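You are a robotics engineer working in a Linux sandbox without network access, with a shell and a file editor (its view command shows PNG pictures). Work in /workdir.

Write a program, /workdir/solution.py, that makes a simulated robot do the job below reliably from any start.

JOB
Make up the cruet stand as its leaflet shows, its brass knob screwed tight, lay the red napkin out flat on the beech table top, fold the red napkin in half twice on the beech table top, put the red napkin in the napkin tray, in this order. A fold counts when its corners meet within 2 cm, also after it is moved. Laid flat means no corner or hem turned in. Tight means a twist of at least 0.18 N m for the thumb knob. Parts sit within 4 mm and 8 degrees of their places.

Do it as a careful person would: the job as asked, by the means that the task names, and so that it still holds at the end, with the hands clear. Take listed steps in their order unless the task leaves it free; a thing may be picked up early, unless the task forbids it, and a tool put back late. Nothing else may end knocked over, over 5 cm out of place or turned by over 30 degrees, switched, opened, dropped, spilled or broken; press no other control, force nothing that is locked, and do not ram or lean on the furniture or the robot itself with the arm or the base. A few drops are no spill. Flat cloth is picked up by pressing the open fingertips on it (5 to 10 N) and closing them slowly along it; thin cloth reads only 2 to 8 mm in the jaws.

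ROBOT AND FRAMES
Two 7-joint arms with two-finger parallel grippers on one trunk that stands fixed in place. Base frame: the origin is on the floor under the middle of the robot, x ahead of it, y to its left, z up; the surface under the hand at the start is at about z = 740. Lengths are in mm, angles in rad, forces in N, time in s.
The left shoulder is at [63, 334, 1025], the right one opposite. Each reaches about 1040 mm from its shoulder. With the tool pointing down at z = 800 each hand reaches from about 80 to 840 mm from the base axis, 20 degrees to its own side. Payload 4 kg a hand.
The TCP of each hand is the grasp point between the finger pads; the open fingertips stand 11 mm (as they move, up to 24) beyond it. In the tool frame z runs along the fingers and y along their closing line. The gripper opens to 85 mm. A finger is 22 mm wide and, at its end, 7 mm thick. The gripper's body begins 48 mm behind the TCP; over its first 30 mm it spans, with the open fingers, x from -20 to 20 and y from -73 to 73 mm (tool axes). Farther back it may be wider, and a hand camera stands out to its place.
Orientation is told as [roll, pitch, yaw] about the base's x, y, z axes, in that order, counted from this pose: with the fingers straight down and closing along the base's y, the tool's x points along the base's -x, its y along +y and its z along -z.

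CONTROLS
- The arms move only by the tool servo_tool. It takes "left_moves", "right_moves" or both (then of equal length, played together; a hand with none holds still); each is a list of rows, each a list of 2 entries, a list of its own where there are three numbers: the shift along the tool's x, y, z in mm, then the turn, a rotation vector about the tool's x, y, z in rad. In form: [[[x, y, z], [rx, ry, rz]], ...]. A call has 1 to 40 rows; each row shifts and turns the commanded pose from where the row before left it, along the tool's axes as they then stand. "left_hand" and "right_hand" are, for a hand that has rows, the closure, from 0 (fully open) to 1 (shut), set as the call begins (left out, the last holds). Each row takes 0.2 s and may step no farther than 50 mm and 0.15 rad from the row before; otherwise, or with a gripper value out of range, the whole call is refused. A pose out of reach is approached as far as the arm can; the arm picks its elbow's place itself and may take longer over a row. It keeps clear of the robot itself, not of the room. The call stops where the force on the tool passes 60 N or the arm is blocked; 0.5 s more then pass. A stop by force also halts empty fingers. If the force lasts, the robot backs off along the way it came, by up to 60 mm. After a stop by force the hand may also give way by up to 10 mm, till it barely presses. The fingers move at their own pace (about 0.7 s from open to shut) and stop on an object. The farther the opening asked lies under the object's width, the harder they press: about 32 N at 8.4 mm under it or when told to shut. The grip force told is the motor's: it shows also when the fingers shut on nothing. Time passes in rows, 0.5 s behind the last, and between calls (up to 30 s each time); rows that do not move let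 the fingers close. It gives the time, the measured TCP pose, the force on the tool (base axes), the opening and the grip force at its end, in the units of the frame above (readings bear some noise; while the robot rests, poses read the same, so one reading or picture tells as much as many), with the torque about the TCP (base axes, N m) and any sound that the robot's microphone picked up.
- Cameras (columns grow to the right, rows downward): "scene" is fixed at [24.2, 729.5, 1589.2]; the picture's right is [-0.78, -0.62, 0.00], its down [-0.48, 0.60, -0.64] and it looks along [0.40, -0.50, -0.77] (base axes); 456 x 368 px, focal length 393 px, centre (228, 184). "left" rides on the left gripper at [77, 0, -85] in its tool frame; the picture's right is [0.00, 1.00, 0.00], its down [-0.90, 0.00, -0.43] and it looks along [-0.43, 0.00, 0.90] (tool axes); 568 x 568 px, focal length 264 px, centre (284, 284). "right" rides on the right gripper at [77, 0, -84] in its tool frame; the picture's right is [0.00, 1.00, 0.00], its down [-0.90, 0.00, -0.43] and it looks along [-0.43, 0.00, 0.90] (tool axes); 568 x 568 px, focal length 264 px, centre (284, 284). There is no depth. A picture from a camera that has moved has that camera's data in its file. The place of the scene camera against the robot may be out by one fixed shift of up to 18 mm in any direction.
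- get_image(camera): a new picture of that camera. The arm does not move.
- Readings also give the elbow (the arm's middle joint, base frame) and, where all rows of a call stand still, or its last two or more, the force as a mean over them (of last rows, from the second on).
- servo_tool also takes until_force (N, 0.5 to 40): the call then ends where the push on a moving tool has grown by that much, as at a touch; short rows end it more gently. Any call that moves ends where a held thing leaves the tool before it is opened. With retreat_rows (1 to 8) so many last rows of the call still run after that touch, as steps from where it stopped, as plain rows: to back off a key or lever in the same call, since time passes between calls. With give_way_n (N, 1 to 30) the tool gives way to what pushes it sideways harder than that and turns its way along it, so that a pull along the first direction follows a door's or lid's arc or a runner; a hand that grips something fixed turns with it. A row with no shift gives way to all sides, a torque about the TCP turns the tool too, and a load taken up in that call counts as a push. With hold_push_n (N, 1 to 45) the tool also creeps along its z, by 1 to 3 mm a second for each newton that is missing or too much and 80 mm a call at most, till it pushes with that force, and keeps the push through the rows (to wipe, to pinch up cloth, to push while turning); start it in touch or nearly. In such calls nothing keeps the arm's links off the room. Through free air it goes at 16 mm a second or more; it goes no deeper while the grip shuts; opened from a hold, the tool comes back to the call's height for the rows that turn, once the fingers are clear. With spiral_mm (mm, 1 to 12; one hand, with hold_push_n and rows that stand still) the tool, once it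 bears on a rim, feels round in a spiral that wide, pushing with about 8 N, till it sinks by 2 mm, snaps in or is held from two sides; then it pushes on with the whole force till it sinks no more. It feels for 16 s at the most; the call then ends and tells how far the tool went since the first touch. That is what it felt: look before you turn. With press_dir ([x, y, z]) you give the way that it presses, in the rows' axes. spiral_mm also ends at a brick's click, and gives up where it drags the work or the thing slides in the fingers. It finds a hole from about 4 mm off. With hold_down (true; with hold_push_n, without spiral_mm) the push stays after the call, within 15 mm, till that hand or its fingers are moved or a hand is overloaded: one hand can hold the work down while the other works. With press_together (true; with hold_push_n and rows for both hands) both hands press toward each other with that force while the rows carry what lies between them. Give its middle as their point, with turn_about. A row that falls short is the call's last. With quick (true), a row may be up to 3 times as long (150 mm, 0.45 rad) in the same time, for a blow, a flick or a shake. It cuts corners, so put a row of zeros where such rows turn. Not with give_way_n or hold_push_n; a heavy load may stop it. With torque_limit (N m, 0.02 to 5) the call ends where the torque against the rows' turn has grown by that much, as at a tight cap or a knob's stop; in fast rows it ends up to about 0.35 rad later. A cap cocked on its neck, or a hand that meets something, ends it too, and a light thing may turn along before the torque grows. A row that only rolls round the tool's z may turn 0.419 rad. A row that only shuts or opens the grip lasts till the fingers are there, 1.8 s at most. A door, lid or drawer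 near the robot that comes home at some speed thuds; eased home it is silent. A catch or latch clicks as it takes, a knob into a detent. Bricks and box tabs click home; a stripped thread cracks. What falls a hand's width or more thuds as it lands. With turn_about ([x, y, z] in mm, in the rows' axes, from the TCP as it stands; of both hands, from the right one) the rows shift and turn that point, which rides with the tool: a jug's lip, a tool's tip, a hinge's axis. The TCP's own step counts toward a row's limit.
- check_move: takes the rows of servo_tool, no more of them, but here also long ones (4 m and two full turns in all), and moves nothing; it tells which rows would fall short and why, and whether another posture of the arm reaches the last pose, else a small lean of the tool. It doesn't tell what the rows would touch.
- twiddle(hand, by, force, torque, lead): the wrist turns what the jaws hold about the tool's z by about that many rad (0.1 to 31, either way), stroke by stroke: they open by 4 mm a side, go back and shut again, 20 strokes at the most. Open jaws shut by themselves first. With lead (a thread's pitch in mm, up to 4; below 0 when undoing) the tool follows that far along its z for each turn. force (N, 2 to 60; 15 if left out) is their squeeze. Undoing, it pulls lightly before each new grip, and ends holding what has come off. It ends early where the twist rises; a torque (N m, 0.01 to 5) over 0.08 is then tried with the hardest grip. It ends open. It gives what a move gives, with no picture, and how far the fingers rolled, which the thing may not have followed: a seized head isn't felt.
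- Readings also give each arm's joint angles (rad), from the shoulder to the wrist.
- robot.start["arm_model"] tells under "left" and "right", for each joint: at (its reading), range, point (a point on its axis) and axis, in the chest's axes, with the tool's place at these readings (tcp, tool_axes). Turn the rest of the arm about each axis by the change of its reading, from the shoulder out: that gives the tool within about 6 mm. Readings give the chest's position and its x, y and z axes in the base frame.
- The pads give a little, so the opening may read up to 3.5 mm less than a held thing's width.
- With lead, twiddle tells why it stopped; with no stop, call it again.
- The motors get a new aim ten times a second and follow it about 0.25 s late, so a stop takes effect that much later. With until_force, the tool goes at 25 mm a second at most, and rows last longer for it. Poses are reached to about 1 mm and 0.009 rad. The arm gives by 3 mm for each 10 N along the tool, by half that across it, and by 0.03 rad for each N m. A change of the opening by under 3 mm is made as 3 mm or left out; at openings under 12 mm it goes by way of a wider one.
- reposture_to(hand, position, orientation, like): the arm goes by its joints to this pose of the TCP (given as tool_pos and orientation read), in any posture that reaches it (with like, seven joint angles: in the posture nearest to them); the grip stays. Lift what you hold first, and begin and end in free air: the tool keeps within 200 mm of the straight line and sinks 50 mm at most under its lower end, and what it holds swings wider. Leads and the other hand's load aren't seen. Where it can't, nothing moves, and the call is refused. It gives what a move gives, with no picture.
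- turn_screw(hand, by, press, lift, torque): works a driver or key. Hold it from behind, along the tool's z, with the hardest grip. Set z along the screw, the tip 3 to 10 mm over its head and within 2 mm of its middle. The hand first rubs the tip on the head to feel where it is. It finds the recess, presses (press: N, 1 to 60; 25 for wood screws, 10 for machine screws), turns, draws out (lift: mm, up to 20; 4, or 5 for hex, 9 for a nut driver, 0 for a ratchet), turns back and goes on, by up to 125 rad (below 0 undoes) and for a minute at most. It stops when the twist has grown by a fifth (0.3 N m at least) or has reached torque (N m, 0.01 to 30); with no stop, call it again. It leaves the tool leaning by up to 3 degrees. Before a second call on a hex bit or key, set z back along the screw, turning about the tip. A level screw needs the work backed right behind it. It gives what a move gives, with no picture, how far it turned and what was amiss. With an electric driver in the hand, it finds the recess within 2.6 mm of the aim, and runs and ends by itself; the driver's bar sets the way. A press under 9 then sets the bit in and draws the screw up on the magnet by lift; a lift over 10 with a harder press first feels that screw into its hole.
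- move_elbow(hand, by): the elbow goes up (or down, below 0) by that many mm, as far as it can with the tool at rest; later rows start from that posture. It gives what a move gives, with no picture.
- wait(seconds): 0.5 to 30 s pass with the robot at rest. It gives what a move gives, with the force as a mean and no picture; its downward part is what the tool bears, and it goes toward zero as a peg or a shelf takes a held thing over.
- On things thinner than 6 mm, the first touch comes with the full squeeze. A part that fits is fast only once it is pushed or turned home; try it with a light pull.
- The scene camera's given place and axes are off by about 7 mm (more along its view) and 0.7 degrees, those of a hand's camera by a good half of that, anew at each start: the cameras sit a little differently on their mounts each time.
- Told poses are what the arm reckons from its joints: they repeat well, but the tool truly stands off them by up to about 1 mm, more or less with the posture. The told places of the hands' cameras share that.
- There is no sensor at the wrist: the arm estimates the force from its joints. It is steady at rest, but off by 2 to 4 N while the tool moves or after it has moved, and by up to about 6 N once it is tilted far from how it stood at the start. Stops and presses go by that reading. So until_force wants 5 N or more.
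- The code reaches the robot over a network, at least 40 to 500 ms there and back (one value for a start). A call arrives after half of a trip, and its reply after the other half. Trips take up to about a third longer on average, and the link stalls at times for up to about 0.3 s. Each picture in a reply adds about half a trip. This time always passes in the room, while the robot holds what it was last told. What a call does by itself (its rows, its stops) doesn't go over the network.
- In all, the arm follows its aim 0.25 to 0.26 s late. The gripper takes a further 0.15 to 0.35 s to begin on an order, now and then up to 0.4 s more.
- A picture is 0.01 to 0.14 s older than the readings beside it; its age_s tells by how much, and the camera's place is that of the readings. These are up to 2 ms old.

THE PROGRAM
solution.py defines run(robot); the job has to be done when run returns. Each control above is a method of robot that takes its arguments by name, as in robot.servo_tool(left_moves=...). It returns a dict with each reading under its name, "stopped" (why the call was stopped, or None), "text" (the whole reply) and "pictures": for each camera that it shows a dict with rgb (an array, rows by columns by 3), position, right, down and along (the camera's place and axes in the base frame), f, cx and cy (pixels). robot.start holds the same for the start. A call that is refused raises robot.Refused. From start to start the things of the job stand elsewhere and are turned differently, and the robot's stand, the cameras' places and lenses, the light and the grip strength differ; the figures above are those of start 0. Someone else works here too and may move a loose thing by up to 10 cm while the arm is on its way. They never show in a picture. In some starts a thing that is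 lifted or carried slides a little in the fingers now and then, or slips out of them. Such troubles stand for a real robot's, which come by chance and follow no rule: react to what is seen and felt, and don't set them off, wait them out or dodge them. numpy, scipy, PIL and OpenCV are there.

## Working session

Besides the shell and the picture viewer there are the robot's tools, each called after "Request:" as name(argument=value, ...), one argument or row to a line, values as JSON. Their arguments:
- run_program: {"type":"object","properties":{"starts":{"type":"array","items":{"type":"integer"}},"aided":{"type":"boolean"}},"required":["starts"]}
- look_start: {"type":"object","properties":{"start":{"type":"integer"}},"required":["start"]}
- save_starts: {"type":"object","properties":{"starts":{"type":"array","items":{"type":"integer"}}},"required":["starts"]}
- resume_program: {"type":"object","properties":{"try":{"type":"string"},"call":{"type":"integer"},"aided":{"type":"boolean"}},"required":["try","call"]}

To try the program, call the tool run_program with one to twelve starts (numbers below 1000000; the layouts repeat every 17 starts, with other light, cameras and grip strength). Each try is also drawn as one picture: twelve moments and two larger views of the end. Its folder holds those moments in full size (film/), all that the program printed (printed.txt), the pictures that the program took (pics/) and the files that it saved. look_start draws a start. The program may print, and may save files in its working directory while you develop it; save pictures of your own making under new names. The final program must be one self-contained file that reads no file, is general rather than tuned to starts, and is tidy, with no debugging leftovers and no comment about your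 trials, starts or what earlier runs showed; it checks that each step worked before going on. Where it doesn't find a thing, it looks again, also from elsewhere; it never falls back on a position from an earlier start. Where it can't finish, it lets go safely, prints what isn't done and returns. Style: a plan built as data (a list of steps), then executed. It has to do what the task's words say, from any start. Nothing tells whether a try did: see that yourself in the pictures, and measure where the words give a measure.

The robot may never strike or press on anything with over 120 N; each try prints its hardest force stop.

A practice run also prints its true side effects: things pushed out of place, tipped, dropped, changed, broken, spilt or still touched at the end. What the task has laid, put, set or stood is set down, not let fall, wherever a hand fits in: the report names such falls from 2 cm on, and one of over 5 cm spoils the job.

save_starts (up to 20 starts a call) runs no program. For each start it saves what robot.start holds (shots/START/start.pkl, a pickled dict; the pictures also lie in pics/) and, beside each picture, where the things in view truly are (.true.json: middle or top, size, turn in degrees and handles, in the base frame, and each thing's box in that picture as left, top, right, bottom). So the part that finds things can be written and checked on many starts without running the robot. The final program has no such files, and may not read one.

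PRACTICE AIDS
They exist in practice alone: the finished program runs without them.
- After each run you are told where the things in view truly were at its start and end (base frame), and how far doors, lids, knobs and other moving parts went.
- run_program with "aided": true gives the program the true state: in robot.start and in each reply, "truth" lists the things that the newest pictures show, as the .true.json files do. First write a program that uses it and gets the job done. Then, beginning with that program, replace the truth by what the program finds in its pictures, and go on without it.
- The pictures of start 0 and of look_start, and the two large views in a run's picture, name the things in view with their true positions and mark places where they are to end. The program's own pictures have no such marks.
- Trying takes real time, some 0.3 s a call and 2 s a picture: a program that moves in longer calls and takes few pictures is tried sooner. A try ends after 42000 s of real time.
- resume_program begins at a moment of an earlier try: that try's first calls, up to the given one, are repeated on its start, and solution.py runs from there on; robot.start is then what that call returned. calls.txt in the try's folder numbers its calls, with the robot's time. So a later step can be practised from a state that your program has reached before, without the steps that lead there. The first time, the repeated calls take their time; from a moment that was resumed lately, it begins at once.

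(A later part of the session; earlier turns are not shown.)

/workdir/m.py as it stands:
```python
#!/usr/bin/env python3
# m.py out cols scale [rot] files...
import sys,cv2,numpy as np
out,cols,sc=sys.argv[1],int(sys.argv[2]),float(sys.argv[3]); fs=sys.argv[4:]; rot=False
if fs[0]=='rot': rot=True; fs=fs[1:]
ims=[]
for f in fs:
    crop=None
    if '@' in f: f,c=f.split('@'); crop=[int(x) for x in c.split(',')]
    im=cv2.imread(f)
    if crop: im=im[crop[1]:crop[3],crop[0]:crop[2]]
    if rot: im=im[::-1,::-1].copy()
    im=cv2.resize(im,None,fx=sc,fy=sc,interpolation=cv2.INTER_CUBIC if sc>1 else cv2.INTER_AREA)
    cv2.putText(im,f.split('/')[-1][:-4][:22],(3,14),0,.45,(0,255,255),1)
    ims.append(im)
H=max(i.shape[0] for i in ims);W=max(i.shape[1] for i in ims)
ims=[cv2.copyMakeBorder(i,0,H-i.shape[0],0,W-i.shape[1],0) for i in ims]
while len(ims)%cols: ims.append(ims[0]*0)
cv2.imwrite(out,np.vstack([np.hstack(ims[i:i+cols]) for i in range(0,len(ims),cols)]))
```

View /workdir/v/a.png

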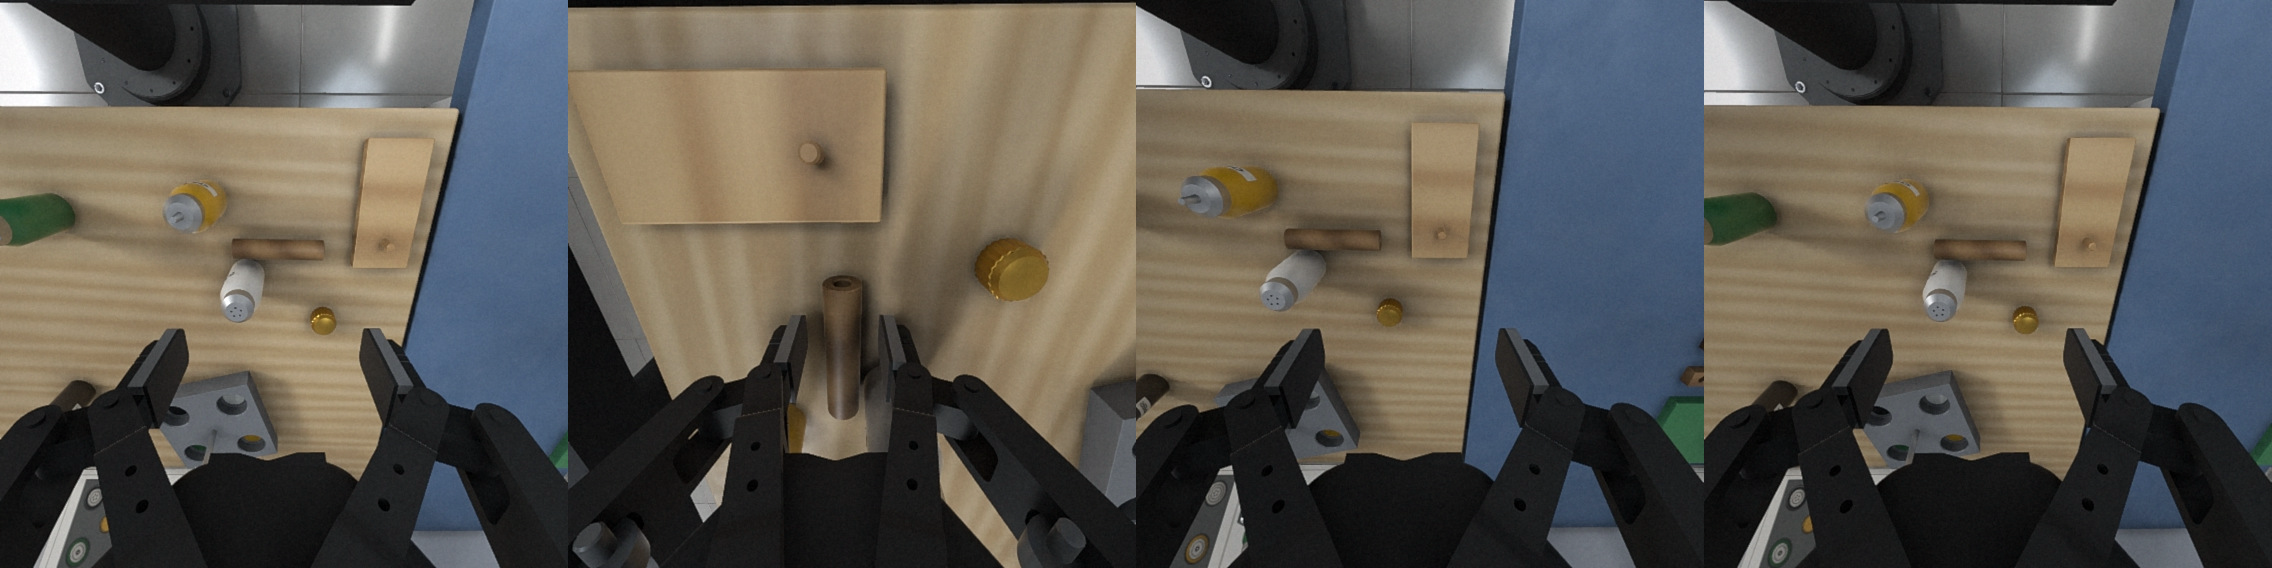

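```bash
cd /workdir && for s in 156 162 165; do echo "--- $s"; awk '/STEP make room/,/STEP make sure/' runs/182_start$s/log.txt | grep -v " pic " | cut -c1-130 | head -18; done; grep -n "POST =\|KNOB =\|^BOTTLES\|Shape(" src/c_things.py | cut -c1-200
```

```text
--- 156
== STEP make room on the beech top 231
#232 637.9 servo L1 [549.9, 290.1, 920.8] [0.0, 0.0, 0.02] q[1.5, 0.6, 1.2, 2.5] F[0, 0, 1] w44.0 g0.1  [2s] 
#233 640.4 servo L3 [550.4, 290.4, 876.0] [0.0, 0.0, 0.01] q[1.6, 0.7, 1.1, 2.5] F[-2, 1, 1] w44.0 g0.1  [2s] 
#234 642.5 servo L1 [550.3, 290.0, 876.3] [-0.0, 0.0, 0.01] q[1.6, 0.7, 1.1, 2.5] F[-1, -1, 0] w28.0 g40.0  [3s] 
#235 643.9 servo L3 [549.6, 291.2, 884.5] [0.0, 0.0, 0.02] q[1.6, 0.7, 1.1, 2.5] F[0, 0, -17] w28.0 g39.9  [3s] 
#236 647.8 servo L12 [600.4, 394.9, 891.1] [-0.0, 0.0, 0.01] q[1.4, 0.7, 1.2, 2.7] F[-1, -1, -15] w28.0 g40.2  [8s] 
#237 649.4 servo L4 [599.4, 394.6, 877.2] [-0.0, 0.0, 0.02] q[1.4, 0.7, 1.2, 2.7] F[-1, 0, -13] w28.0 g39.6  [3s] 
#238 651.7 servo L1 [599.8, 394.5, 876.9] [-0.0, 0.0, 0.02] q[1.4, 0.7, 1.2, 2.7] F[0, 1, 1] w44.0 g0.0  [2s] 
#239 653.0 servo L3 [599.7, 394.4, 922.1] [-0.0, 0.0, 0.01] q[1.3, 0.7, 1.3, 2.8] F[-1, 0, -2] w44.0 g0.1  [1s] 
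#240 654.8 servo L2 [584.9, 319.1, 949.9] [0.0, 0.0, 0.0] q[1.3, 0.6, 1.3, 2.6] F[0, 0, 0] w85.2 g0.1  [1s] 
#242 663.9 servo L40 [584.3, 452.6, 949.7] [0.0, 0.0, -0.7] q[1.3, -0.3, 1.2, -2.0] F[0, -1, 0] w85.2 g0.1  [5s] 
#243 665.7 servo L5 [583.7, 469.2, 949.8] [0.0, 0.0, 0.01] q[1.3, -0.4, 1.3, -2.6] F[0, -1, 0] w85.2 g0.0  [1s] 
#245 667.3 servo L2 [574.3, 394.5, 949.7] [0.0, -0.0, 0.0] q[1.4, -0.3, 1.2, -2.7] F[0, 1, 0] w85.2 g0.0  [1s] 
== STEP make sure the knob is tight 246
--- 162
== STEP make room on the beech top 253
#254 805.9 servo L1 [711.2, 285.2, 918.8] [0.0, 0.0, -0.04] q[0.7, 0.4, 1.5, 3.0] F[0, 0, -1] w44.4 g0.1  [2s] 
#255 808.6 servo L3 [711.2, 284.3, 874.4] [0.0, 0.0, -0.04] q[0.8, 0.4, 1.4, 2.9] F[1, 1, 1] w44.4 g0.1  [2s] 
#256 810.1 servo L1 [710.9, 285.5, 875.2] [0.0, 0.0, -0.03] q[0.8, 0.4, 1.4, 2.9] F[0, 2, 1] w27.5 g26.4  [2s] 
#257 811.8 servo L4 [709.1, 284.6, 876.9] [0.0, 0.01, -0.04] q[0.8, 0.4, 1.4, 2.9] F[1, 1, -15] w27.5 g26.7  [4s] 
#258 814.1 servo L7 [708.6, 344.4, 883.9] [-0.0, 0.02, -0.04] q[0.8, 0.4, 1.4, 3.0] F[-1, 0, -14] w27.5 g27.6  [5s] 
#259 815.3 servo L2 [711.6, 345.3, 883.1] [-0.0, 0.01, -0.04] q[0.8, 0.4, 1.4, 3.0] F[-2, 1, -13] w27.5 g27.2  [2s] 
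#260 816.6 servo L2 [711.6, 345.0, 885.1] [-0.0, 0.02, -0.04] q[0.8, 0.4, 1.4, 3.0] F[-1, 0, -15] w27.5 g26.2  [2s] 
#261 817.9 servo L2 [709.4, 330.8, 883.0] [-0.0, 0.02, -0.04] q[0.8, 0.4, 1.4, 3.0] F[-1, 1, -15] w27.5 g26.7  [3s] 
#262 819.2 servo L2 [711.3, 329.1, 880.2] [-0.0, 0.02, -0.04] q[0.8, 0.4, 1.4, 3.0] F[-1, 2, -14] w27.5 g26.3  [2s] 
#263 820.5 servo L2 [710.0, 329.5, 882.1] [-0.0, 0.03, -0.04] q[0.8, 0.4, 1.4, 3.0] F[0, 1, -14] w27.5 g26.6  [2s] 
#264 821.8 servo L2 [709.0, 315.1, 882.0] [-0.0, 0.04, -0.04] q[0.8, 0.4, 1.4, 3.0] F[0, 1, -13] w27.5 g26.6  [2s] 
#265 823.1 servo L2 [712.0, 314.8, 879.8] [-0.0, 0.03, -0.04] q[0.8, 0.4, 1.4, 3.0] F[-1, 1, -14] w27.5 g26.4  [2s] 
#266 825.4 servo L1 [716.0, 316.0, 899.1] [-0.0, 0.0, -0.03] q[0.8, 0.4, 1.4, 3.0] F[1, 1, 2] w43.5 g0.1  [3s] 
#267 826.8 servo L3 [715.3, 315.9, 943.7] [-0.0, 0.0, -0.03] q[0.7, 0.4, 1.5, 3.0] F[-1, 1, 0] w43.5 g0.1  [1s] 
#268 828.6 servo L2 [695.3, 240.0, 950.0] [0.0, -0.0, 0.0] q[0.8, 0.4, 1.5, 2.8] F[0, 3, 1] w85.3 g0.1  [1s] 
#270 838.1 servo L40 [694.7, 374.0, 949.4] [-0.0, -0.0, -0.7] q[0.8, -0.5, 1.5, -2.1] F[0, -1, 0] w85.3 g0.0  [6s] 
#271 840.8 servo L5 [695.4, 389.9, 950.3] [-0.0, -0.0, 0.0] q[0.8, -0.6, 1.6, -2.8] F[-1, 0, 1] w85.3 g0.2  [2s] 
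--- 165
== STEP make room on the beech top 241
#242 710.8 servo L1 [590.2, 250.7, 921.5] [-0.0, -0.0, -0.06] q[1.3, 0.6, 1.3, 2.6] F[0, -1, 0] w44.4 g0.0  [2s] 
#243 713.5 servo L3 [590.3, 250.3, 877.5] [-0.0, -0.0, -0.06] q[1.4, 0.6, 1.2, 2.6] F[1, 2, 1] w44.4 g0.1  [2s] 
#244 715.6 servo L1 [590.1, 251.7, 877.7] [0.0, -0.01, -0.06] q[1.4, 0.6, 1.2, 2.6] F[0, 3, 0] w27.9 g30.5  [3s] 
#245 717.2 servo L3 [589.4, 250.8, 883.0] [0.0, -0.0, -0.06] q[1.4, 0.6, 1.2, 2.6] F[-2, 2, -14] w27.5 g30.5  [3s] 
#246 720.3 servo L11 [590.6, 355.3, 892.1] [-0.0, -0.0, -0.06] q[1.4, 0.6, 1.2, 2.8] F[-1, 0, -15] w27.5 g30.5  [6s] 
#247 722.1 servo L4 [589.8, 355.6, 877.8] [0.0, -0.0, -0.06] q[1.4, 0.6, 1.1, 2.8] F[1, 1, -11] w27.5 g30.6  [3s] 
#248 723.7 servo L1 [590.3, 354.7, 878.3] [0.0, -0.0, -0.06] q[1.4, 0.6, 1.1, 2.8] F[0, 0, 1] w44.0 g0.0  [2s] 
#249 725.3 servo L3 [589.6, 354.9, 923.4] [0.0, -0.0, -0.06] q[1.4, 0.6, 1.2, 2.8] F[1, 0, -1] w44.0 g0.1  [1s] 
#250 727.1 servo L2 [574.8, 279.5, 950.7] [0.0, -0.0, 0.01] q[1.4, 0.5, 1.3, 2.6] F[-2, 1, 1] w85.1 g0.1  [1s] 
#252 736.8 servo L40 [574.1, 412.7, 951.2] [0.01, 0.0, -0.69] q[1.4, -0.3, 1.2, -2.0] F[0, 0, 1] w85.1 g0.1  [6s] 
#253 738.8 servo L5 [574.2, 429.0, 951.1] [0.0, -0.0, 0.0] q[1.4, -0.4, 1.3, -2.6] F[0, 0, 0] w85.1 g0.1  [1s] 
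#255 741.1 servo L2 [564.0, 354.5, 950.4] [0.0, -0.01, 0.0] q[1.5, -0.4, 1.2, -2.8] F[-3, 0, 0] w85.1 g0.1  [1s] 
== STEP make sure the knob is tight 256
181:    return Shape(name, body + top, grip_height=48)
184:POST = Shape("handle post", [(0, 0, "hole"), (0, 4.4, "brown"), (0, 9.8, "brown"), (88, 9.8, "brown"),
186:KNOB = Shape("thumb knob", [(0, 0, "hole"), (0, 4.2, "yellow"), (0, 12.2, "yellow"), (1, 13.2, "yellow"),
188:BOTTLES = {shape: shape.tint for shape in (
```

```bash
cd /workdir && grep -B14 -A6 "FAILED put" runs/182_start161/log.txt | grep -v " pic " | cut -c1-150; echo;  grep -B14 -A2 "FAILED put" runs/182_start165/log.txt | grep -v " pic " | cut -c1-150; grep -h "missed" runs/182_start16[23]/log.txt | cut -c1-100 | tr '\n' ' '
```

```text
#178 540.4 servo L1 [464.5, 136.4, 914.2] [0.0, -0.0, 0.0] q[1.7, 0.7, 1.2, 2.1] F[2, -2, 2] w85.1 g0.0  [1s] 
#179 541.8 servo L1 [464.9, 135.3, 913.8] [0.0, -0.0, 0.0] q[1.7, 0.7, 1.2, 2.1] F[1, -1, 1] w53.1 g0.1  [1s] 
#180 547.0 servo L6 [464.9, 135.2, 799.6] [0.0, -0.0, 0.0] q[1.8, 0.9, 0.9, 1.9] F[-1, 0, 0] w53.1 g0.0  [4s] 
#181 547.8 servo L1 [465.9, 135.7, 800.8] [0.0, -0.0, 0.0] q[1.8, 0.9, 0.9, 1.9] F[0, -1, 2] w53.1 g0.1  [1s] 
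#182 548.6 servo L1 [465.0, 136.7, 799.7] [0.0, -0.0, 0.0] q[1.8, 0.9, 0.9, 1.9] F[1, -1, 1] w53.1 g0.0  [1s] 
#183 549.4 servo L1 [465.7, 135.6, 799.6] [0.0, -0.0, 0.0] q[1.8, 0.9, 0.9, 1.9] F[0, -1, 0] w53.1 g0.0  [1s] 
#185 551.0 servo L1 [465.5, 135.7, 800.1] [0.0, -0.0, 0.0] q[1.8, 0.9, 0.9, 1.9] F[1, 0, 1] w35.6 g38.2  [1s] 
#186 552.2 servo L3 [466.0, 136.2, 825.5] [0.0, -0.0, 0.0] q[1.8, 0.8, 1.0, 2.0] F[1, 0, -1] w35.6 g38.0  [1s] 
#187 555.3 servo L11 [519.3, 135.5, 824.3] [0.0, -0.0, 0.0] q[1.6, 0.8, 1.1, 2.1] F[0, -1, 0] w35.6 g37.9  [3s] 
#188 556.5 servo L3 [518.5, 135.7, 951.6] [0.0, 0.0, 0.0] q[1.4, 0.7, 1.3, 2.2] F[0, -2, 1] w35.6 g37.8  [1s] 
#189 563.0 servo L28 [761.0, 368.9, 952.2] [0.04, 0.07, -2.49] q[0.5, 0.1, 1.6, -0.6] F[-1, -2, 1] w35.6 g37.2  [7s] 
!! FAILED put the pepper shaker in its well 190 the pepper shaker has turned in the fingers
#191 565.0 servo L3 [760.8, 368.8, 952.2] [0.04, 0.07, -2.49] q[0.5, 0.1, 1.6, -0.6] F[-1, -2, 1] w35.6 g37.7  [2s] 
#192 567.8 servo L11 [488.3, -24.6, 950.9] [0.04, 0.07, -2.49] q[1.3, 0.2, 1.2, -1.5] F[-1, 0, -1] w35.6 g37.8  [3s] 
#193 572.6 servo L6 [488.2, -25.3, 845.6] [0.04, 0.07, -2.49] q[1.4, 0.2, 0.9, -1.5] F[-1, -1, 2] w35.6 g37.5  [4s] 
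#194 575.5 servo L2 [487.7, -24.9, 800.7] [0.04, 0.07, -2.49] q[1.5, 0.2, 0.8, -1.5] F[-1, -2, 4] w35.6 g37.4 stopped in row 2 (left hand): the force 
#195 576.7 servo L1 [487.7, -24.9, 800.7] [0.04, 0.07, -2.48] q[1.5, 0.2, 0.8, -1.6] F[0, -2, 3] w49.5 g0.0  [1s] 
#196 578.3 servo L5 [488.1, -24.3, 915.5] [0.04, 0.07, -2.48] q[1.4, 0.2, 1.1, -1.5] F[-1, 1, 0] w49.5 g0.1  [1s] 

#143 502.2 servo L1 [641.0, 232.4, 837.0] [0.01, -0.0, 2.74] q[1.2, 0.2, 1.1, 0.1] F[0, 1, 0] w35.2 g30.3  [1s] 
#144 503.4 servo L1 [641.8, 233.4, 837.0] [-0.0, 0.0, 2.75] q[1.2, 0.2, 1.1, 0.1] F[-1, 0, 1] w35.2 g30.3  [1s] 
#145 504.7 servo L1 [641.3, 231.7, 837.3] [0.0, 0.0, 2.76] q[1.2, 0.2, 1.1, 0.1] F[0, 0, 0] w35.2 g30.5  [1s] 
#146 506.9 servo L1 [641.0, 232.2, 817.4] [0.0, 0.0, 2.76] q[1.3, 0.2, 1.0, 0.1] F[-2, 1, 2] w35.2 g30.4 stopped in row 1 (left hand): the force on th
#147 508.7 servo L1 [641.0, 232.2, 817.4] [0.0, 0.0, 2.76] q[1.3, 0.2, 1.0, 0.1] F[-2, 1, 2] w49.5 g0.2  [2s] 
#148 510.5 servo L4 [641.5, 232.4, 914.5] [0.0, 0.0, 2.75] q[1.1, 0.2, 1.2, 0.1] F[0, 2, 0] w49.5 g0.0  [1s] 
#149 515.5 servo L20 [575.8, 177.0, 950.2] [0.0, 0.0, -0.01] q[1.3, 0.6, 1.4, 2.4] F[-1, 0, 1] w85.1 g0.0  [3s] 
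#151 518.0 servo L4 [576.0, 326.6, 950.6] [-0.0, 0.0, -0.0] q[1.4, 0.6, 1.3, 2.7] F[0, 2, 2] w85.1 g0.1  [1s] 
#153 520.1 servo L2 [566.6, 252.5, 950.4] [0.0, 0.0, -0.0] q[1.4, 0.6, 1.3, 2.5] F[0, 1, 0] w85.1 g0.1  [1s] 
   home sesame oil cruet 3 0.46601941747572817 0.5998812345153679 [ 0.72758116 -0.81068214  7.8189264 ]
   home sesame oil cruet 1 0.6571428571428571 0.5595826520471262 [ 1.30095159 -0.01296728  6.41860065]
!! FAILED put the sesame oil cruet in its well 154 the sesame oil cruet does not sit in its place
#155 523.6 servo L3 [566.5, 252.2, 950.6] [0.0, 0.0, -0.0] q[1.4, 0.6, 1.3, 2.5] F[-1, 0, 1] w85.1 g0.1  [2s] 
#156 524.8 servo L1 [566.5, 252.2, 950.6] [0.0, 0.0, -0.0] q[1.4, 0.6, 1.3, 2.5] F[-1, 0, 1] w85.1 g0.0  [1s] 
>>   missed ('right', 0.0) >>   missed ('right', 0.0) >>   missed ('right', 0.0) >>   missed ('right', 0.0) >>   missed ('left', 0.0) >>   missed ('left', 0.0) >>   missed ('left', 0.0) >>   missed ('left', 0.0) >>   missed ('left', 0.0) 
```

```bash
cd /workdir && cat f4.py; for s in 153 155 161 162 165; do echo "--- $s"; awk '/STEP check2/,/RESULT3|== stow: False/' runs/182_start$s/log.txt | grep "^>>" | grep -v "elbow\|way\|==" | cut -c1-210; done
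```

```text
import re,glob,sys
pat=sys.argv[2] if len(sys.argv)>2 else 'strip|jut|c0|clasped|over0.87|landed|packet|stowed'
for f in sorted(glob.glob(f'/workdir/runs/{sys.argv[1]}*/log.txt')):
    print('==',f.split('/')[3][-3:]); last=None; out=[]
    for l in open(f):
        if m:=re.match(r'>> +('+pat+r') +(?:call |#)(\d+)(?: t .*area \S+)? (.*)',l):
            t=re.sub(r'\(\[[^\]]*\], 8\d\.\d\)','',m[3]); t=re.sub(r'[\[\],()]+',lambda k:'|' if ']' in k[0] else '',t).replace('order ','').replace('SPREAD','S')
            if m[1]==last=='jut': out.pop()
            out.append(f'{m[1][:5]} {m[2]} {t}'); last=m[1]
    print('\n'.join(out))
--- 153
>> packet call 537 t 1171.5 open 0.27 area 0.242 order 2130 [345, -71, 741] [[-5, 4, 3], [11, 7, 10], [-4, 8, 12]] SPREAD 17 16
>>   size [162. 168.] 0.97
>> RESULT2 17
>> jut call 550 t 1196.1 open 0.27 area 0.249 order 2130 [345, -71, 741] [[-5, 4, 3], [11, 7, 10], [-4, 8, 12]] SPREAD 17 16
>>   by [-77. 158.   0.] -0.36 depth 99 goal [264.  85. 741.]
>> jut call 558 t 1209.4 open 0.26 area 0.239 order 2103 [274, 85, 724] [[-5, 6, 3], [-6, 6, 11], [8, 2, 18]] SPREAD 20 14
>>   by [1. 2. 0.] -0.02 depth 99 goal [263.5  85.  741. ]
>>   c0       #567 order 1023 [265, 97, 758] [[2, -2, 2], [7, -3, 2], [17, -5, 6]] SPREAD 18 17 tips [([400, 419, 1069], 85.2), ([278, 110, 747], 3.1)]
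>>   behind 0.0
>>   lifted   #570 order 1023 [265, 101, 792] [[2, -1, 2], [6, -3, 2], [16, -5, 5]] SPREAD 17 16 tips [([400, 419, 1069], 85.2), ([277, 114, 781], 2.9)]
>> stowed call 581 t 1246.8 open 0.27 area 0.244 order 2130 [384, -305, 746] [[-8, 6, 4], [9, 7, 9], [-5, 7, 12]] SPREAD 17 17
>>   size [166. 163.] 0.98
>> RESULT3 17
--- 155
>> packet call 516 t 1106.1 open 0.26 area 0.236 order 2013 [328, -58, 741] [[10, -7, 1], [1, 1, 1], [15, 0, 13]] SPREAD 19 15
>>   size [166. 164.] 0.94
>> RESULT2 19
>> jut call 529 t 1131.6 open 0.26 area 0.239 order 2013 [328, -58, 741] [[10, -7, 1], [1, 1, 1], [15, 0, 13]] SPREAD 19 15
>>   by [-64. 144.   0.] -0.19 depth 94 goal [262.5  85.  741. ]
>> jut call 538 t 1146.8 open 0.26 area 0.231 order 1203 [273, 93, 709] [[7, -9, 9], [5, -16, 16], [8, -11, 29]] SPREAD 32 16
>>   by [-3.  4.  0.] -0.04 depth 94 goal [261.5  85.  741. ]
>>   c0       #547 order 2103 [273, 80, 726] [[5, 24, 20], [9, -1, 41], [11, 1, 41]] SPREAD 42 25 tips [([401, 420, 1069], 84.6), ([274, 105, 746], 2.3)]
>>   behind 0.44
>>   lifted   #550 21 [281, 76, 715] [-4, 33, 67] 03 [282, 85, 803] [2, 1, 0] tips [([401, 420, 1069], 84.6), ([274, 111, 782], 2.3)]
--- 161
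>> packet call 666 t 1388.4 open 0.26 area 0.232 order 3210 [444, -135, 741] [[-10, 2, 4], [-1, -1, 12], [-8, 4, 15]] SPREAD 17 10
>>   size [162. 166.] 0.93
>> RESULT2 17
>> jut call 680 t 1412.5 open 0.26 area 0.236 order 3210 [444, -135, 741] [[-10, 2, 4], [-1, -1, 12], [-8, 4, 15]] SPREAD 17 10
>>   by [-68.  44.   0.] -0.24 depth 92 goal [365. -92. 741.]
>> jut call 690 t 1426.4 open 0.26 area 0.227 order 0231 [371, -89, 731] [[1, -2, 0], [11, -7, 0], [9, -9, 2]] SPREAD 13 13
>>   by [-4.  1.  0.] -0.01 depth 92 goal [365. -92. 741.]
>>   c0       #699 order 0231 [357, -79, 758] [[13, -5, 2], [26, -8, 4], [15, -9, 7]] SPREAD 27 27 tips [([401, 420, 1070], 85.1), ([379, -65, 746], 3.3)]
>>   behind 0.0
>>   lifted   #702 order 0231 [357, -74, 793] [[12, -4, 3], [26, -7, 5], [14, -8, 7]] SPREAD 27 26 tips [([402, 420, 1069], 85.1), ([379, -60, 781], 2.6)]
>> stowed call 713 t 1460.7 open 0.26 area 0.244 order 3021 [490, -405, 746] [[-22, 15, 3], [-11, 5, 4], [-10, 0, 6]] SPREAD 26 26
>>   size [166. 164.] 0.98
>> RESULT3 26
--- 162
>> packet call 606 t 1554.5 open 0.27 area 0.244 order 2130 [381, -96, 741] [[-2, 2, 2], [13, 4, 8], [-4, 11, 12]] SPREAD 18 18
>>   size [163. 164.] 0.98
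>> RESULT2 18
>> jut call 619 t 1583.2 open 0.27 area 0.247 order 2130 [381, -96, 741] [[-2, 2, 2], [13, 4, 8], [-4, 11, 12]] SPREAD 18 18
>>   by [-63.   4.   0.] -0.21 depth 98 goal [313.5 -95.  741. ]
>> jut call 628 t 1597.4 open 0.27 area 0.241 order 2103 [325, -91, 726] [[-3, 2, 1], [-9, 11, 19], [8, 2, 20]] SPREAD 23 19
>>   by [-1. -1.  0.] -0.02 depth 98 goal [314. -95. 741.]
>>   c0       #637 order 0213 [317, -80, 759] [[6, -5, 2], [2, -5, 3], [18, -8, 6]] SPREAD 20 19 tips [([400, 420, 1069], 85.3), ([329, -66, 746], 3.2)]
>>   behind 0.0
>>   lifted   #640 order 0213 [317, -74, 794] [[7, -5, 2], [3, -5, 3], [18, -8, 7]] SPREAD 20 19 tips [([400, 420, 1069], 85.3), ([329, -60, 781], 2.9)]
>> stowed call 651 t 1638.4 open 0.25 area 0.233 order 2103 [436, -456, 746] [[-4, 0, 2], [-5, 9, 6], [11, 10, 6]] SPREAD 18 18
>>   size [163. 161.] 0.93
>> RESULT3 18
--- 165
>> packet call 570 t 1359.7 open 0.27 area 0.239 order 2130 [276, -11, 741] [[-2, -6, 1], [-1, -3, 3], [-15, 1, 5]] SPREAD 15 15
>>   size [164. 169.] 0.95
>> RESULT2 15
>> jut call 586 t 1393.0 open 0.27 area 0.243 order 2130 [276, -11, 741] [[-2, -6, 1], [-1, -3, 3], [-15, 1, 5]] SPREAD 15 15
>>   by [-49. 150.   0.] -0.18 depth 104 goal [214. 135. 741.]
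>> jut call 595 t 1410.2 open 0.26 area 0.24 order 1203 [226, 129, 734] [[3, 5, 0], [-15, 11, 1], [0, 4, 5]] SPREAD 19 18
>>   by [-2.  5.  0.] -0.03 depth 104 goal [213. 135. 741.]
>>   c0       #604 order 0213 [209, 143, 755] [[29, -3, 3], [17, -9, 7], [15, -7, 7]] SPREAD 29 29 tips [([400, 420, 1069], 84.7), ([225, 156, 746], 3.3)]
>>   behind 0.0
>>   lifted   #607 order 0213 [209, 148, 790] [[29, -2, 4], [17, -8, 8], [15, -6, 8]] SPREAD 29 29 tips [([400, 420, 1069], 84.7), ([225, 162, 782], 2.9)]
>> stowed call 618 t 1457.7 open 0.24 area 0.22 order 0123 [332, -398, 746] [[20, -13, 1], [28, -7, 1], [14, -1, 5]] SPREAD 28 28
>>   size [170. 160.] 0.88
>> RESULT3 28
```

```bash
cd /workdir && for s in 156 158 162 153; do echo "--- $s"; awk '/STEP fold1/,/RESULT1/' runs/182_start$s/log.txt | grep "^>>" | grep -v "==" | cut -c1-200 | head -9; done
```

```text
--- 156
>>   pinched  #762 [[623, 278, 744], [325, 234, 740], [321, -26, 741], [626, -36, 752]] tips [([328, 220, 742], 2.0), ([330, -10, 743], 2.0)]
>>   taut231  #767 [[515, 268, 805], [478, 235, 1067], [469, -22, 1058], [525, -38, 815]] tips [([480, 220, 1071], 2.0), ([478, -11, 1071], 2.0)]
>>   goals [293, 260, 741] [295, -48, 741]
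>>   goals [291, 260, 741] [297, -50, 741]
>>   laid     #786 01 [278, 267, 741] [25, -37, 1] 32 [302, -52, 741] [1, 36, 0] tips [([305, 215, 744], 2.0), ([308, -4, 745], 2.0)]
>>   unpinched #791 01 [277, 266, 741] [27, -5, 1] 32 [303, -52, 741] [-1, 34, 1] tips [([305, 241, 743], 52.0), ([310, -30, 743], 52.0)]
>> strip call 797 t 1697.1 open 0.51 area 0.455 01 [277, 266, 741] [22, -4, 2] 32 [303, -52, 741] [-4, 31, 0]
>>   size [327. 158.] 0.91
>> RESULT1 31
--- 158
>>   pinched  #786 [[332, 233, 741], [638, 246, 742], [639, -67, 741], [331, -29, 741]] tips [([343, 217, 742], 2.0), ([344, -13, 741], 2.0)]
>>   taut231  #791 [[467, 217, 1062], [515, 237, 814], [495, -70, 804], [468, -34, 1056]] tips [([479, 205, 1073], 2.0), ([482, -26, 1070], 2.0)]
>>   goals [349, 221, 741] [341, -92, 741]
>>   goals [350, 222, 741] [341, -92, 741]
>>   laid     #810 01 [349, 191, 743] [4, 31, 1] 32 [342, -62, 741] [0, -31, 1] tips [([360, 175, 744], 2.0), ([356, -47, 745], 2.0)]
>>   unpinched #815 10 [356, 234, 740] [-4, 1, 1] 23 [342, -88, 741] [-2, 4, 9] tips [([362, 201, 742], 52.4), ([354, -72, 742], 52.7)]
>> strip call 823 t 1722.7 open 0.58 area 0.547 [[476, 298, 749], [344, 241, 741], [350, -76, 742], [317, 45, 748]]
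>>   size [392. 202.] 1.09
>> RESULT1 144
--- 162
>>   pinched  #497 [[399, 177, 740], [381, -79, 741], [681, -144, 741], [697, 155, 741]] tips [([408, 164, 743], 2.0), ([392, -65, 742], 2.0)]
>>   taut230  #502 [[521, 130, 1055], [520, -109, 1056], [569, -148, 799], [558, 152, 814]] tips [([532, 125, 1071], 2.0), ([531, -105, 1071], 2.0)]
>>   goals [389, 203, 741] [384, -104, 741]
>>   goals [389, 203, 741] [383, -104, 741]
>>   laid     #521 03 [391, 172, 741] [13, 27, 18] 21 [385, -104, 742] [0, 31, 1] tips [([401, 158, 744], 2.0), ([397, -58, 744], 2.0)]
>>   unpinched #526 30 [402, 210, 741] [-15, -15, 1] 21 [385, -107, 741] [-2, 4, 1] tips [([401, 182, 742], 51.9), ([396, -85, 742], 52.8)]
>> strip call 532 t 1423.7 open 0.51 area 0.482 03 [386, 196, 741] [16, 14, 3] 12 [383, -104, 741] [2, -3, 0]
>>   size [329. 162.] 0.96
>> RESULT1 21
--- 153
>>   pinched  #427 [[317, 249, 741], [341, 9, 741], [644, -21, 741], [630, 296, 741]] tips [([343, 250, 742], 1.6), ([353, 24, 743], 1.9)]
>>   taut229  #432 [[452, 245, 1074], [465, 6, 1060], [495, -28, 805], [508, 278, 804]] tips [([478, 244, 1075], 1.9), ([478, 15, 1073], 1.9)]
>>   goals [353, 238, 741] [346, -77, 741]
>>   goals [354, 238, 741] [345, -76, 741]
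>>   laid     #451 30 [356, 240, 741] [-15, -47, 3] 21 [347, -77, 741] [-1, 34, 1] tips [([367, 192, 745], 1.6), ([359, -29, 744], 1.9)]
>>   unpinched #456 30 [357, 237, 741] [-14, -11, 3] 21 [345, -77, 741] [0, 4, 4] tips [([365, 218, 743], 51.6), ([358, -56, 743], 52.0)]
>> strip call 463 t 1053.5 open 0.52 area 0.484 30 [357, 238, 741] [-16, -9, 2] 21 [345, -77, 741] [-2, 4, 2]
>>   size [328. 162.] 0.97
>> RESULT1 18
```

```bash
cd /workdir && awk '/#810 /,/#824 /' runs/182_start158/log.txt | cut -c1-250; ls runs/182_start158/*strip* runs/182_start156/*strip*; python3 m.py v/a.png 4 1 runs/182_start158/s*strip.png runs/182_start156/s*strip.png runs/182_start161/s*stowed.png runs/182_start165/s*stowed.png runs/182_start153/s*stowed.png runs/182_start162/s*stowed.png runs/182_start162/s*strip.png runs/182_start153/s*strip.png
```

```text
#810   pic scene [[349.0, 191.0, 743.0], [353.0, 222.0, 744.0], [342.0, -93.0, 742.0], [342.0, -62.0, 741.0]] 0.49
>>   laid     #810 01 [349, 191, 743] [4, 31, 1] 32 [342, -62, 741] [0, -31, 1] tips [([360, 175, 744], 2.0), ([356, -47, 745], 2.0)]
#811 1702.2 servo L7 [360.6, 174.9, 766.4] [0.0, -0.0, 3.11] q[2.2, 0.4, 0.4, -0.8] F[-1, -2, 6] w2.0 g31.5 R7 [355.9, -46.8, 765.5] [-0.0, 0.0, 3.11] q[2.0, 0.1, 0.5, -0.8] F[0, -2, 5] w2.0 g32.0  [13s] 
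#812 1703.5 servo L3 [362.4, 184.3, 766.0] [0.0, 0.0, 3.11] q[2.2, 0.4, 0.3, -0.8] F[-1, -4, 6] w17.6 g0.0 R3 [355.1, -54.9, 765.7] [0.0, 0.0, 3.11] q[2.0, 0.1, 0.5, -0.8] F[1, -1, 6] w17.6 g0.1  [6s] 
#813 1704.9 servo L3 [362.4, 194.1, 764.9] [-0.0, 0.0, 3.12] q[2.2, 0.4, 0.3, -0.8] F[0, -3, 6] w35.6 g0.1 R3 [354.6, -64.7, 764.3] [0.0, 0.0, 3.11] q[2.0, 0.1, 0.5, -0.8] F[0, -2, 5] w35.6 g0.0  [5s] 
#814 1706.3 servo L3 [362.1, 201.2, 762.5] [-0.0, 0.0, 3.11] q[2.2, 0.4, 0.3, -0.8] F[0, -5, 3] w52.4 g0.1 R3 [354.4, -72.1, 761.7] [-0.0, -0.0, 3.11] q[2.0, 0.1, 0.4, -0.8] F[-2, -1, 5] w52.7 g0.6  [5s] 
#815   pic scene [[352.0, 235.0, 741.0], [356.0, 234.0, 740.0], [342.0, -88.0, 741.0], [340.0, -84.0, 750.0]] 0.5
>>   unpinched #815 10 [356, 234, 740] [-4, 1, 1] 23 [342, -88, 741] [-2, 4, 9] tips [([362, 201, 742], 52.4), ([354, -72, 742], 52.7)]
#816 1708.0 servo L2 [362.0, 202.2, 831.0] [-0.0, 0.0, 3.12] q[2.2, 0.3, 0.6, -0.7] F[-1, -2, 0] w52.4 g0.0 R2 [354.0, -72.2, 830.5] [0.0, -0.0, 3.11] q[2.0, 0.0, 0.6, -0.8] F[1, -2, 0] w52.7 g0.1  [5s] 
>> == fold1: True call 816 real 52 min
== STEP check1 816
#817 1709.4 servo L3 [470.5, 222.0, 908.5] [0.0, -0.0, 3.11] q[1.8, 0.2, 0.9, -0.4] F[0, 0, 1] w52.7 g0.0 R3 [461.6, -91.8, 909.2] [0.01, -0.0, 3.11] q[1.6, 0.0, 1.0, -0.6] F[-1, -1, 0] w52.7 g0.1  [3s] 
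#818 1711.0 servo L4 [471.4, 352.1, 948.4] [0.0, -0.0, 3.11] q[1.8, 0.2, 1.0, -0.1] F[-2, -2, -2] w52.7 g0.0 R4 [460.9, -221.6, 950.1] [0.0, 0.0, 3.11] q[1.8, 0.0, 1.0, -0.3] F[0, 1, -1] w52.7 g0.1  [2s] 
#819 1715.3 servo L18 [400.8, 421.9, 1077.5] [-0.0, 0.0, 0.59] q[1.6, 0.2, 1.4, 2.6] F[0, -1, 0] w85.1 g0.0  [2s] 
#820 1716.3 servo L1 [399.9, 419.9, 1080.0] [0.0, 0.0, 0.6] q[1.6, 0.2, 1.4, 2.6] F[0, 0, -1] w85.1 g0.1  [1s] 
#821 1721.7 servo R23 [478.8, 91.5, 1037.2] [-0.0, 0.0, 0.0] q[0.8, 0.5, 1.7, 2.1] F[1, -4, 0] w85.1 g0.1  [3s] 
#822 1722.7 servo R1 [479.9, 90.3, 1040.7] [-0.0, 0.0, 0.0] q[0.8, 0.5, 1.7, 2.1] F[1, -2, 0] w85.1 g0.0  [1s] 
#823   pic right [[476.0, 298.0, 749.0], [344.0, 241.0, 741.0], [350.0, -76.0, 742.0], [317.0, 45.0, 748.0]] 0.58
>> strip call 823 t 1722.7 open 0.58 area 0.547 [[476, 298, 749], [344, 241, 741], [350, -76, 742], [317, 45, 748]]
>>   size [392. 202.] 1.09
!! FAILED check1 823 the corners of the napkin do not meet
#824 1724.7 servo L3 [399.9, 419.9, 1079.9] [0.0, 0.0, 0.6] q[1.6, 0.2, 1.4, 2.6] F[-1, 0, 0] w85.1 g0.1 R3 [480.1, 90.2, 1040.6] [-0.0, 0.0, 0.0] q[0.8, 0.5, 1.7, 2.1] F[0, -2, 0] w85.1 g0.0  [1s] 
runs/182_start156/s13_strip.png
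runs/182_start158/s15_strip.png
```

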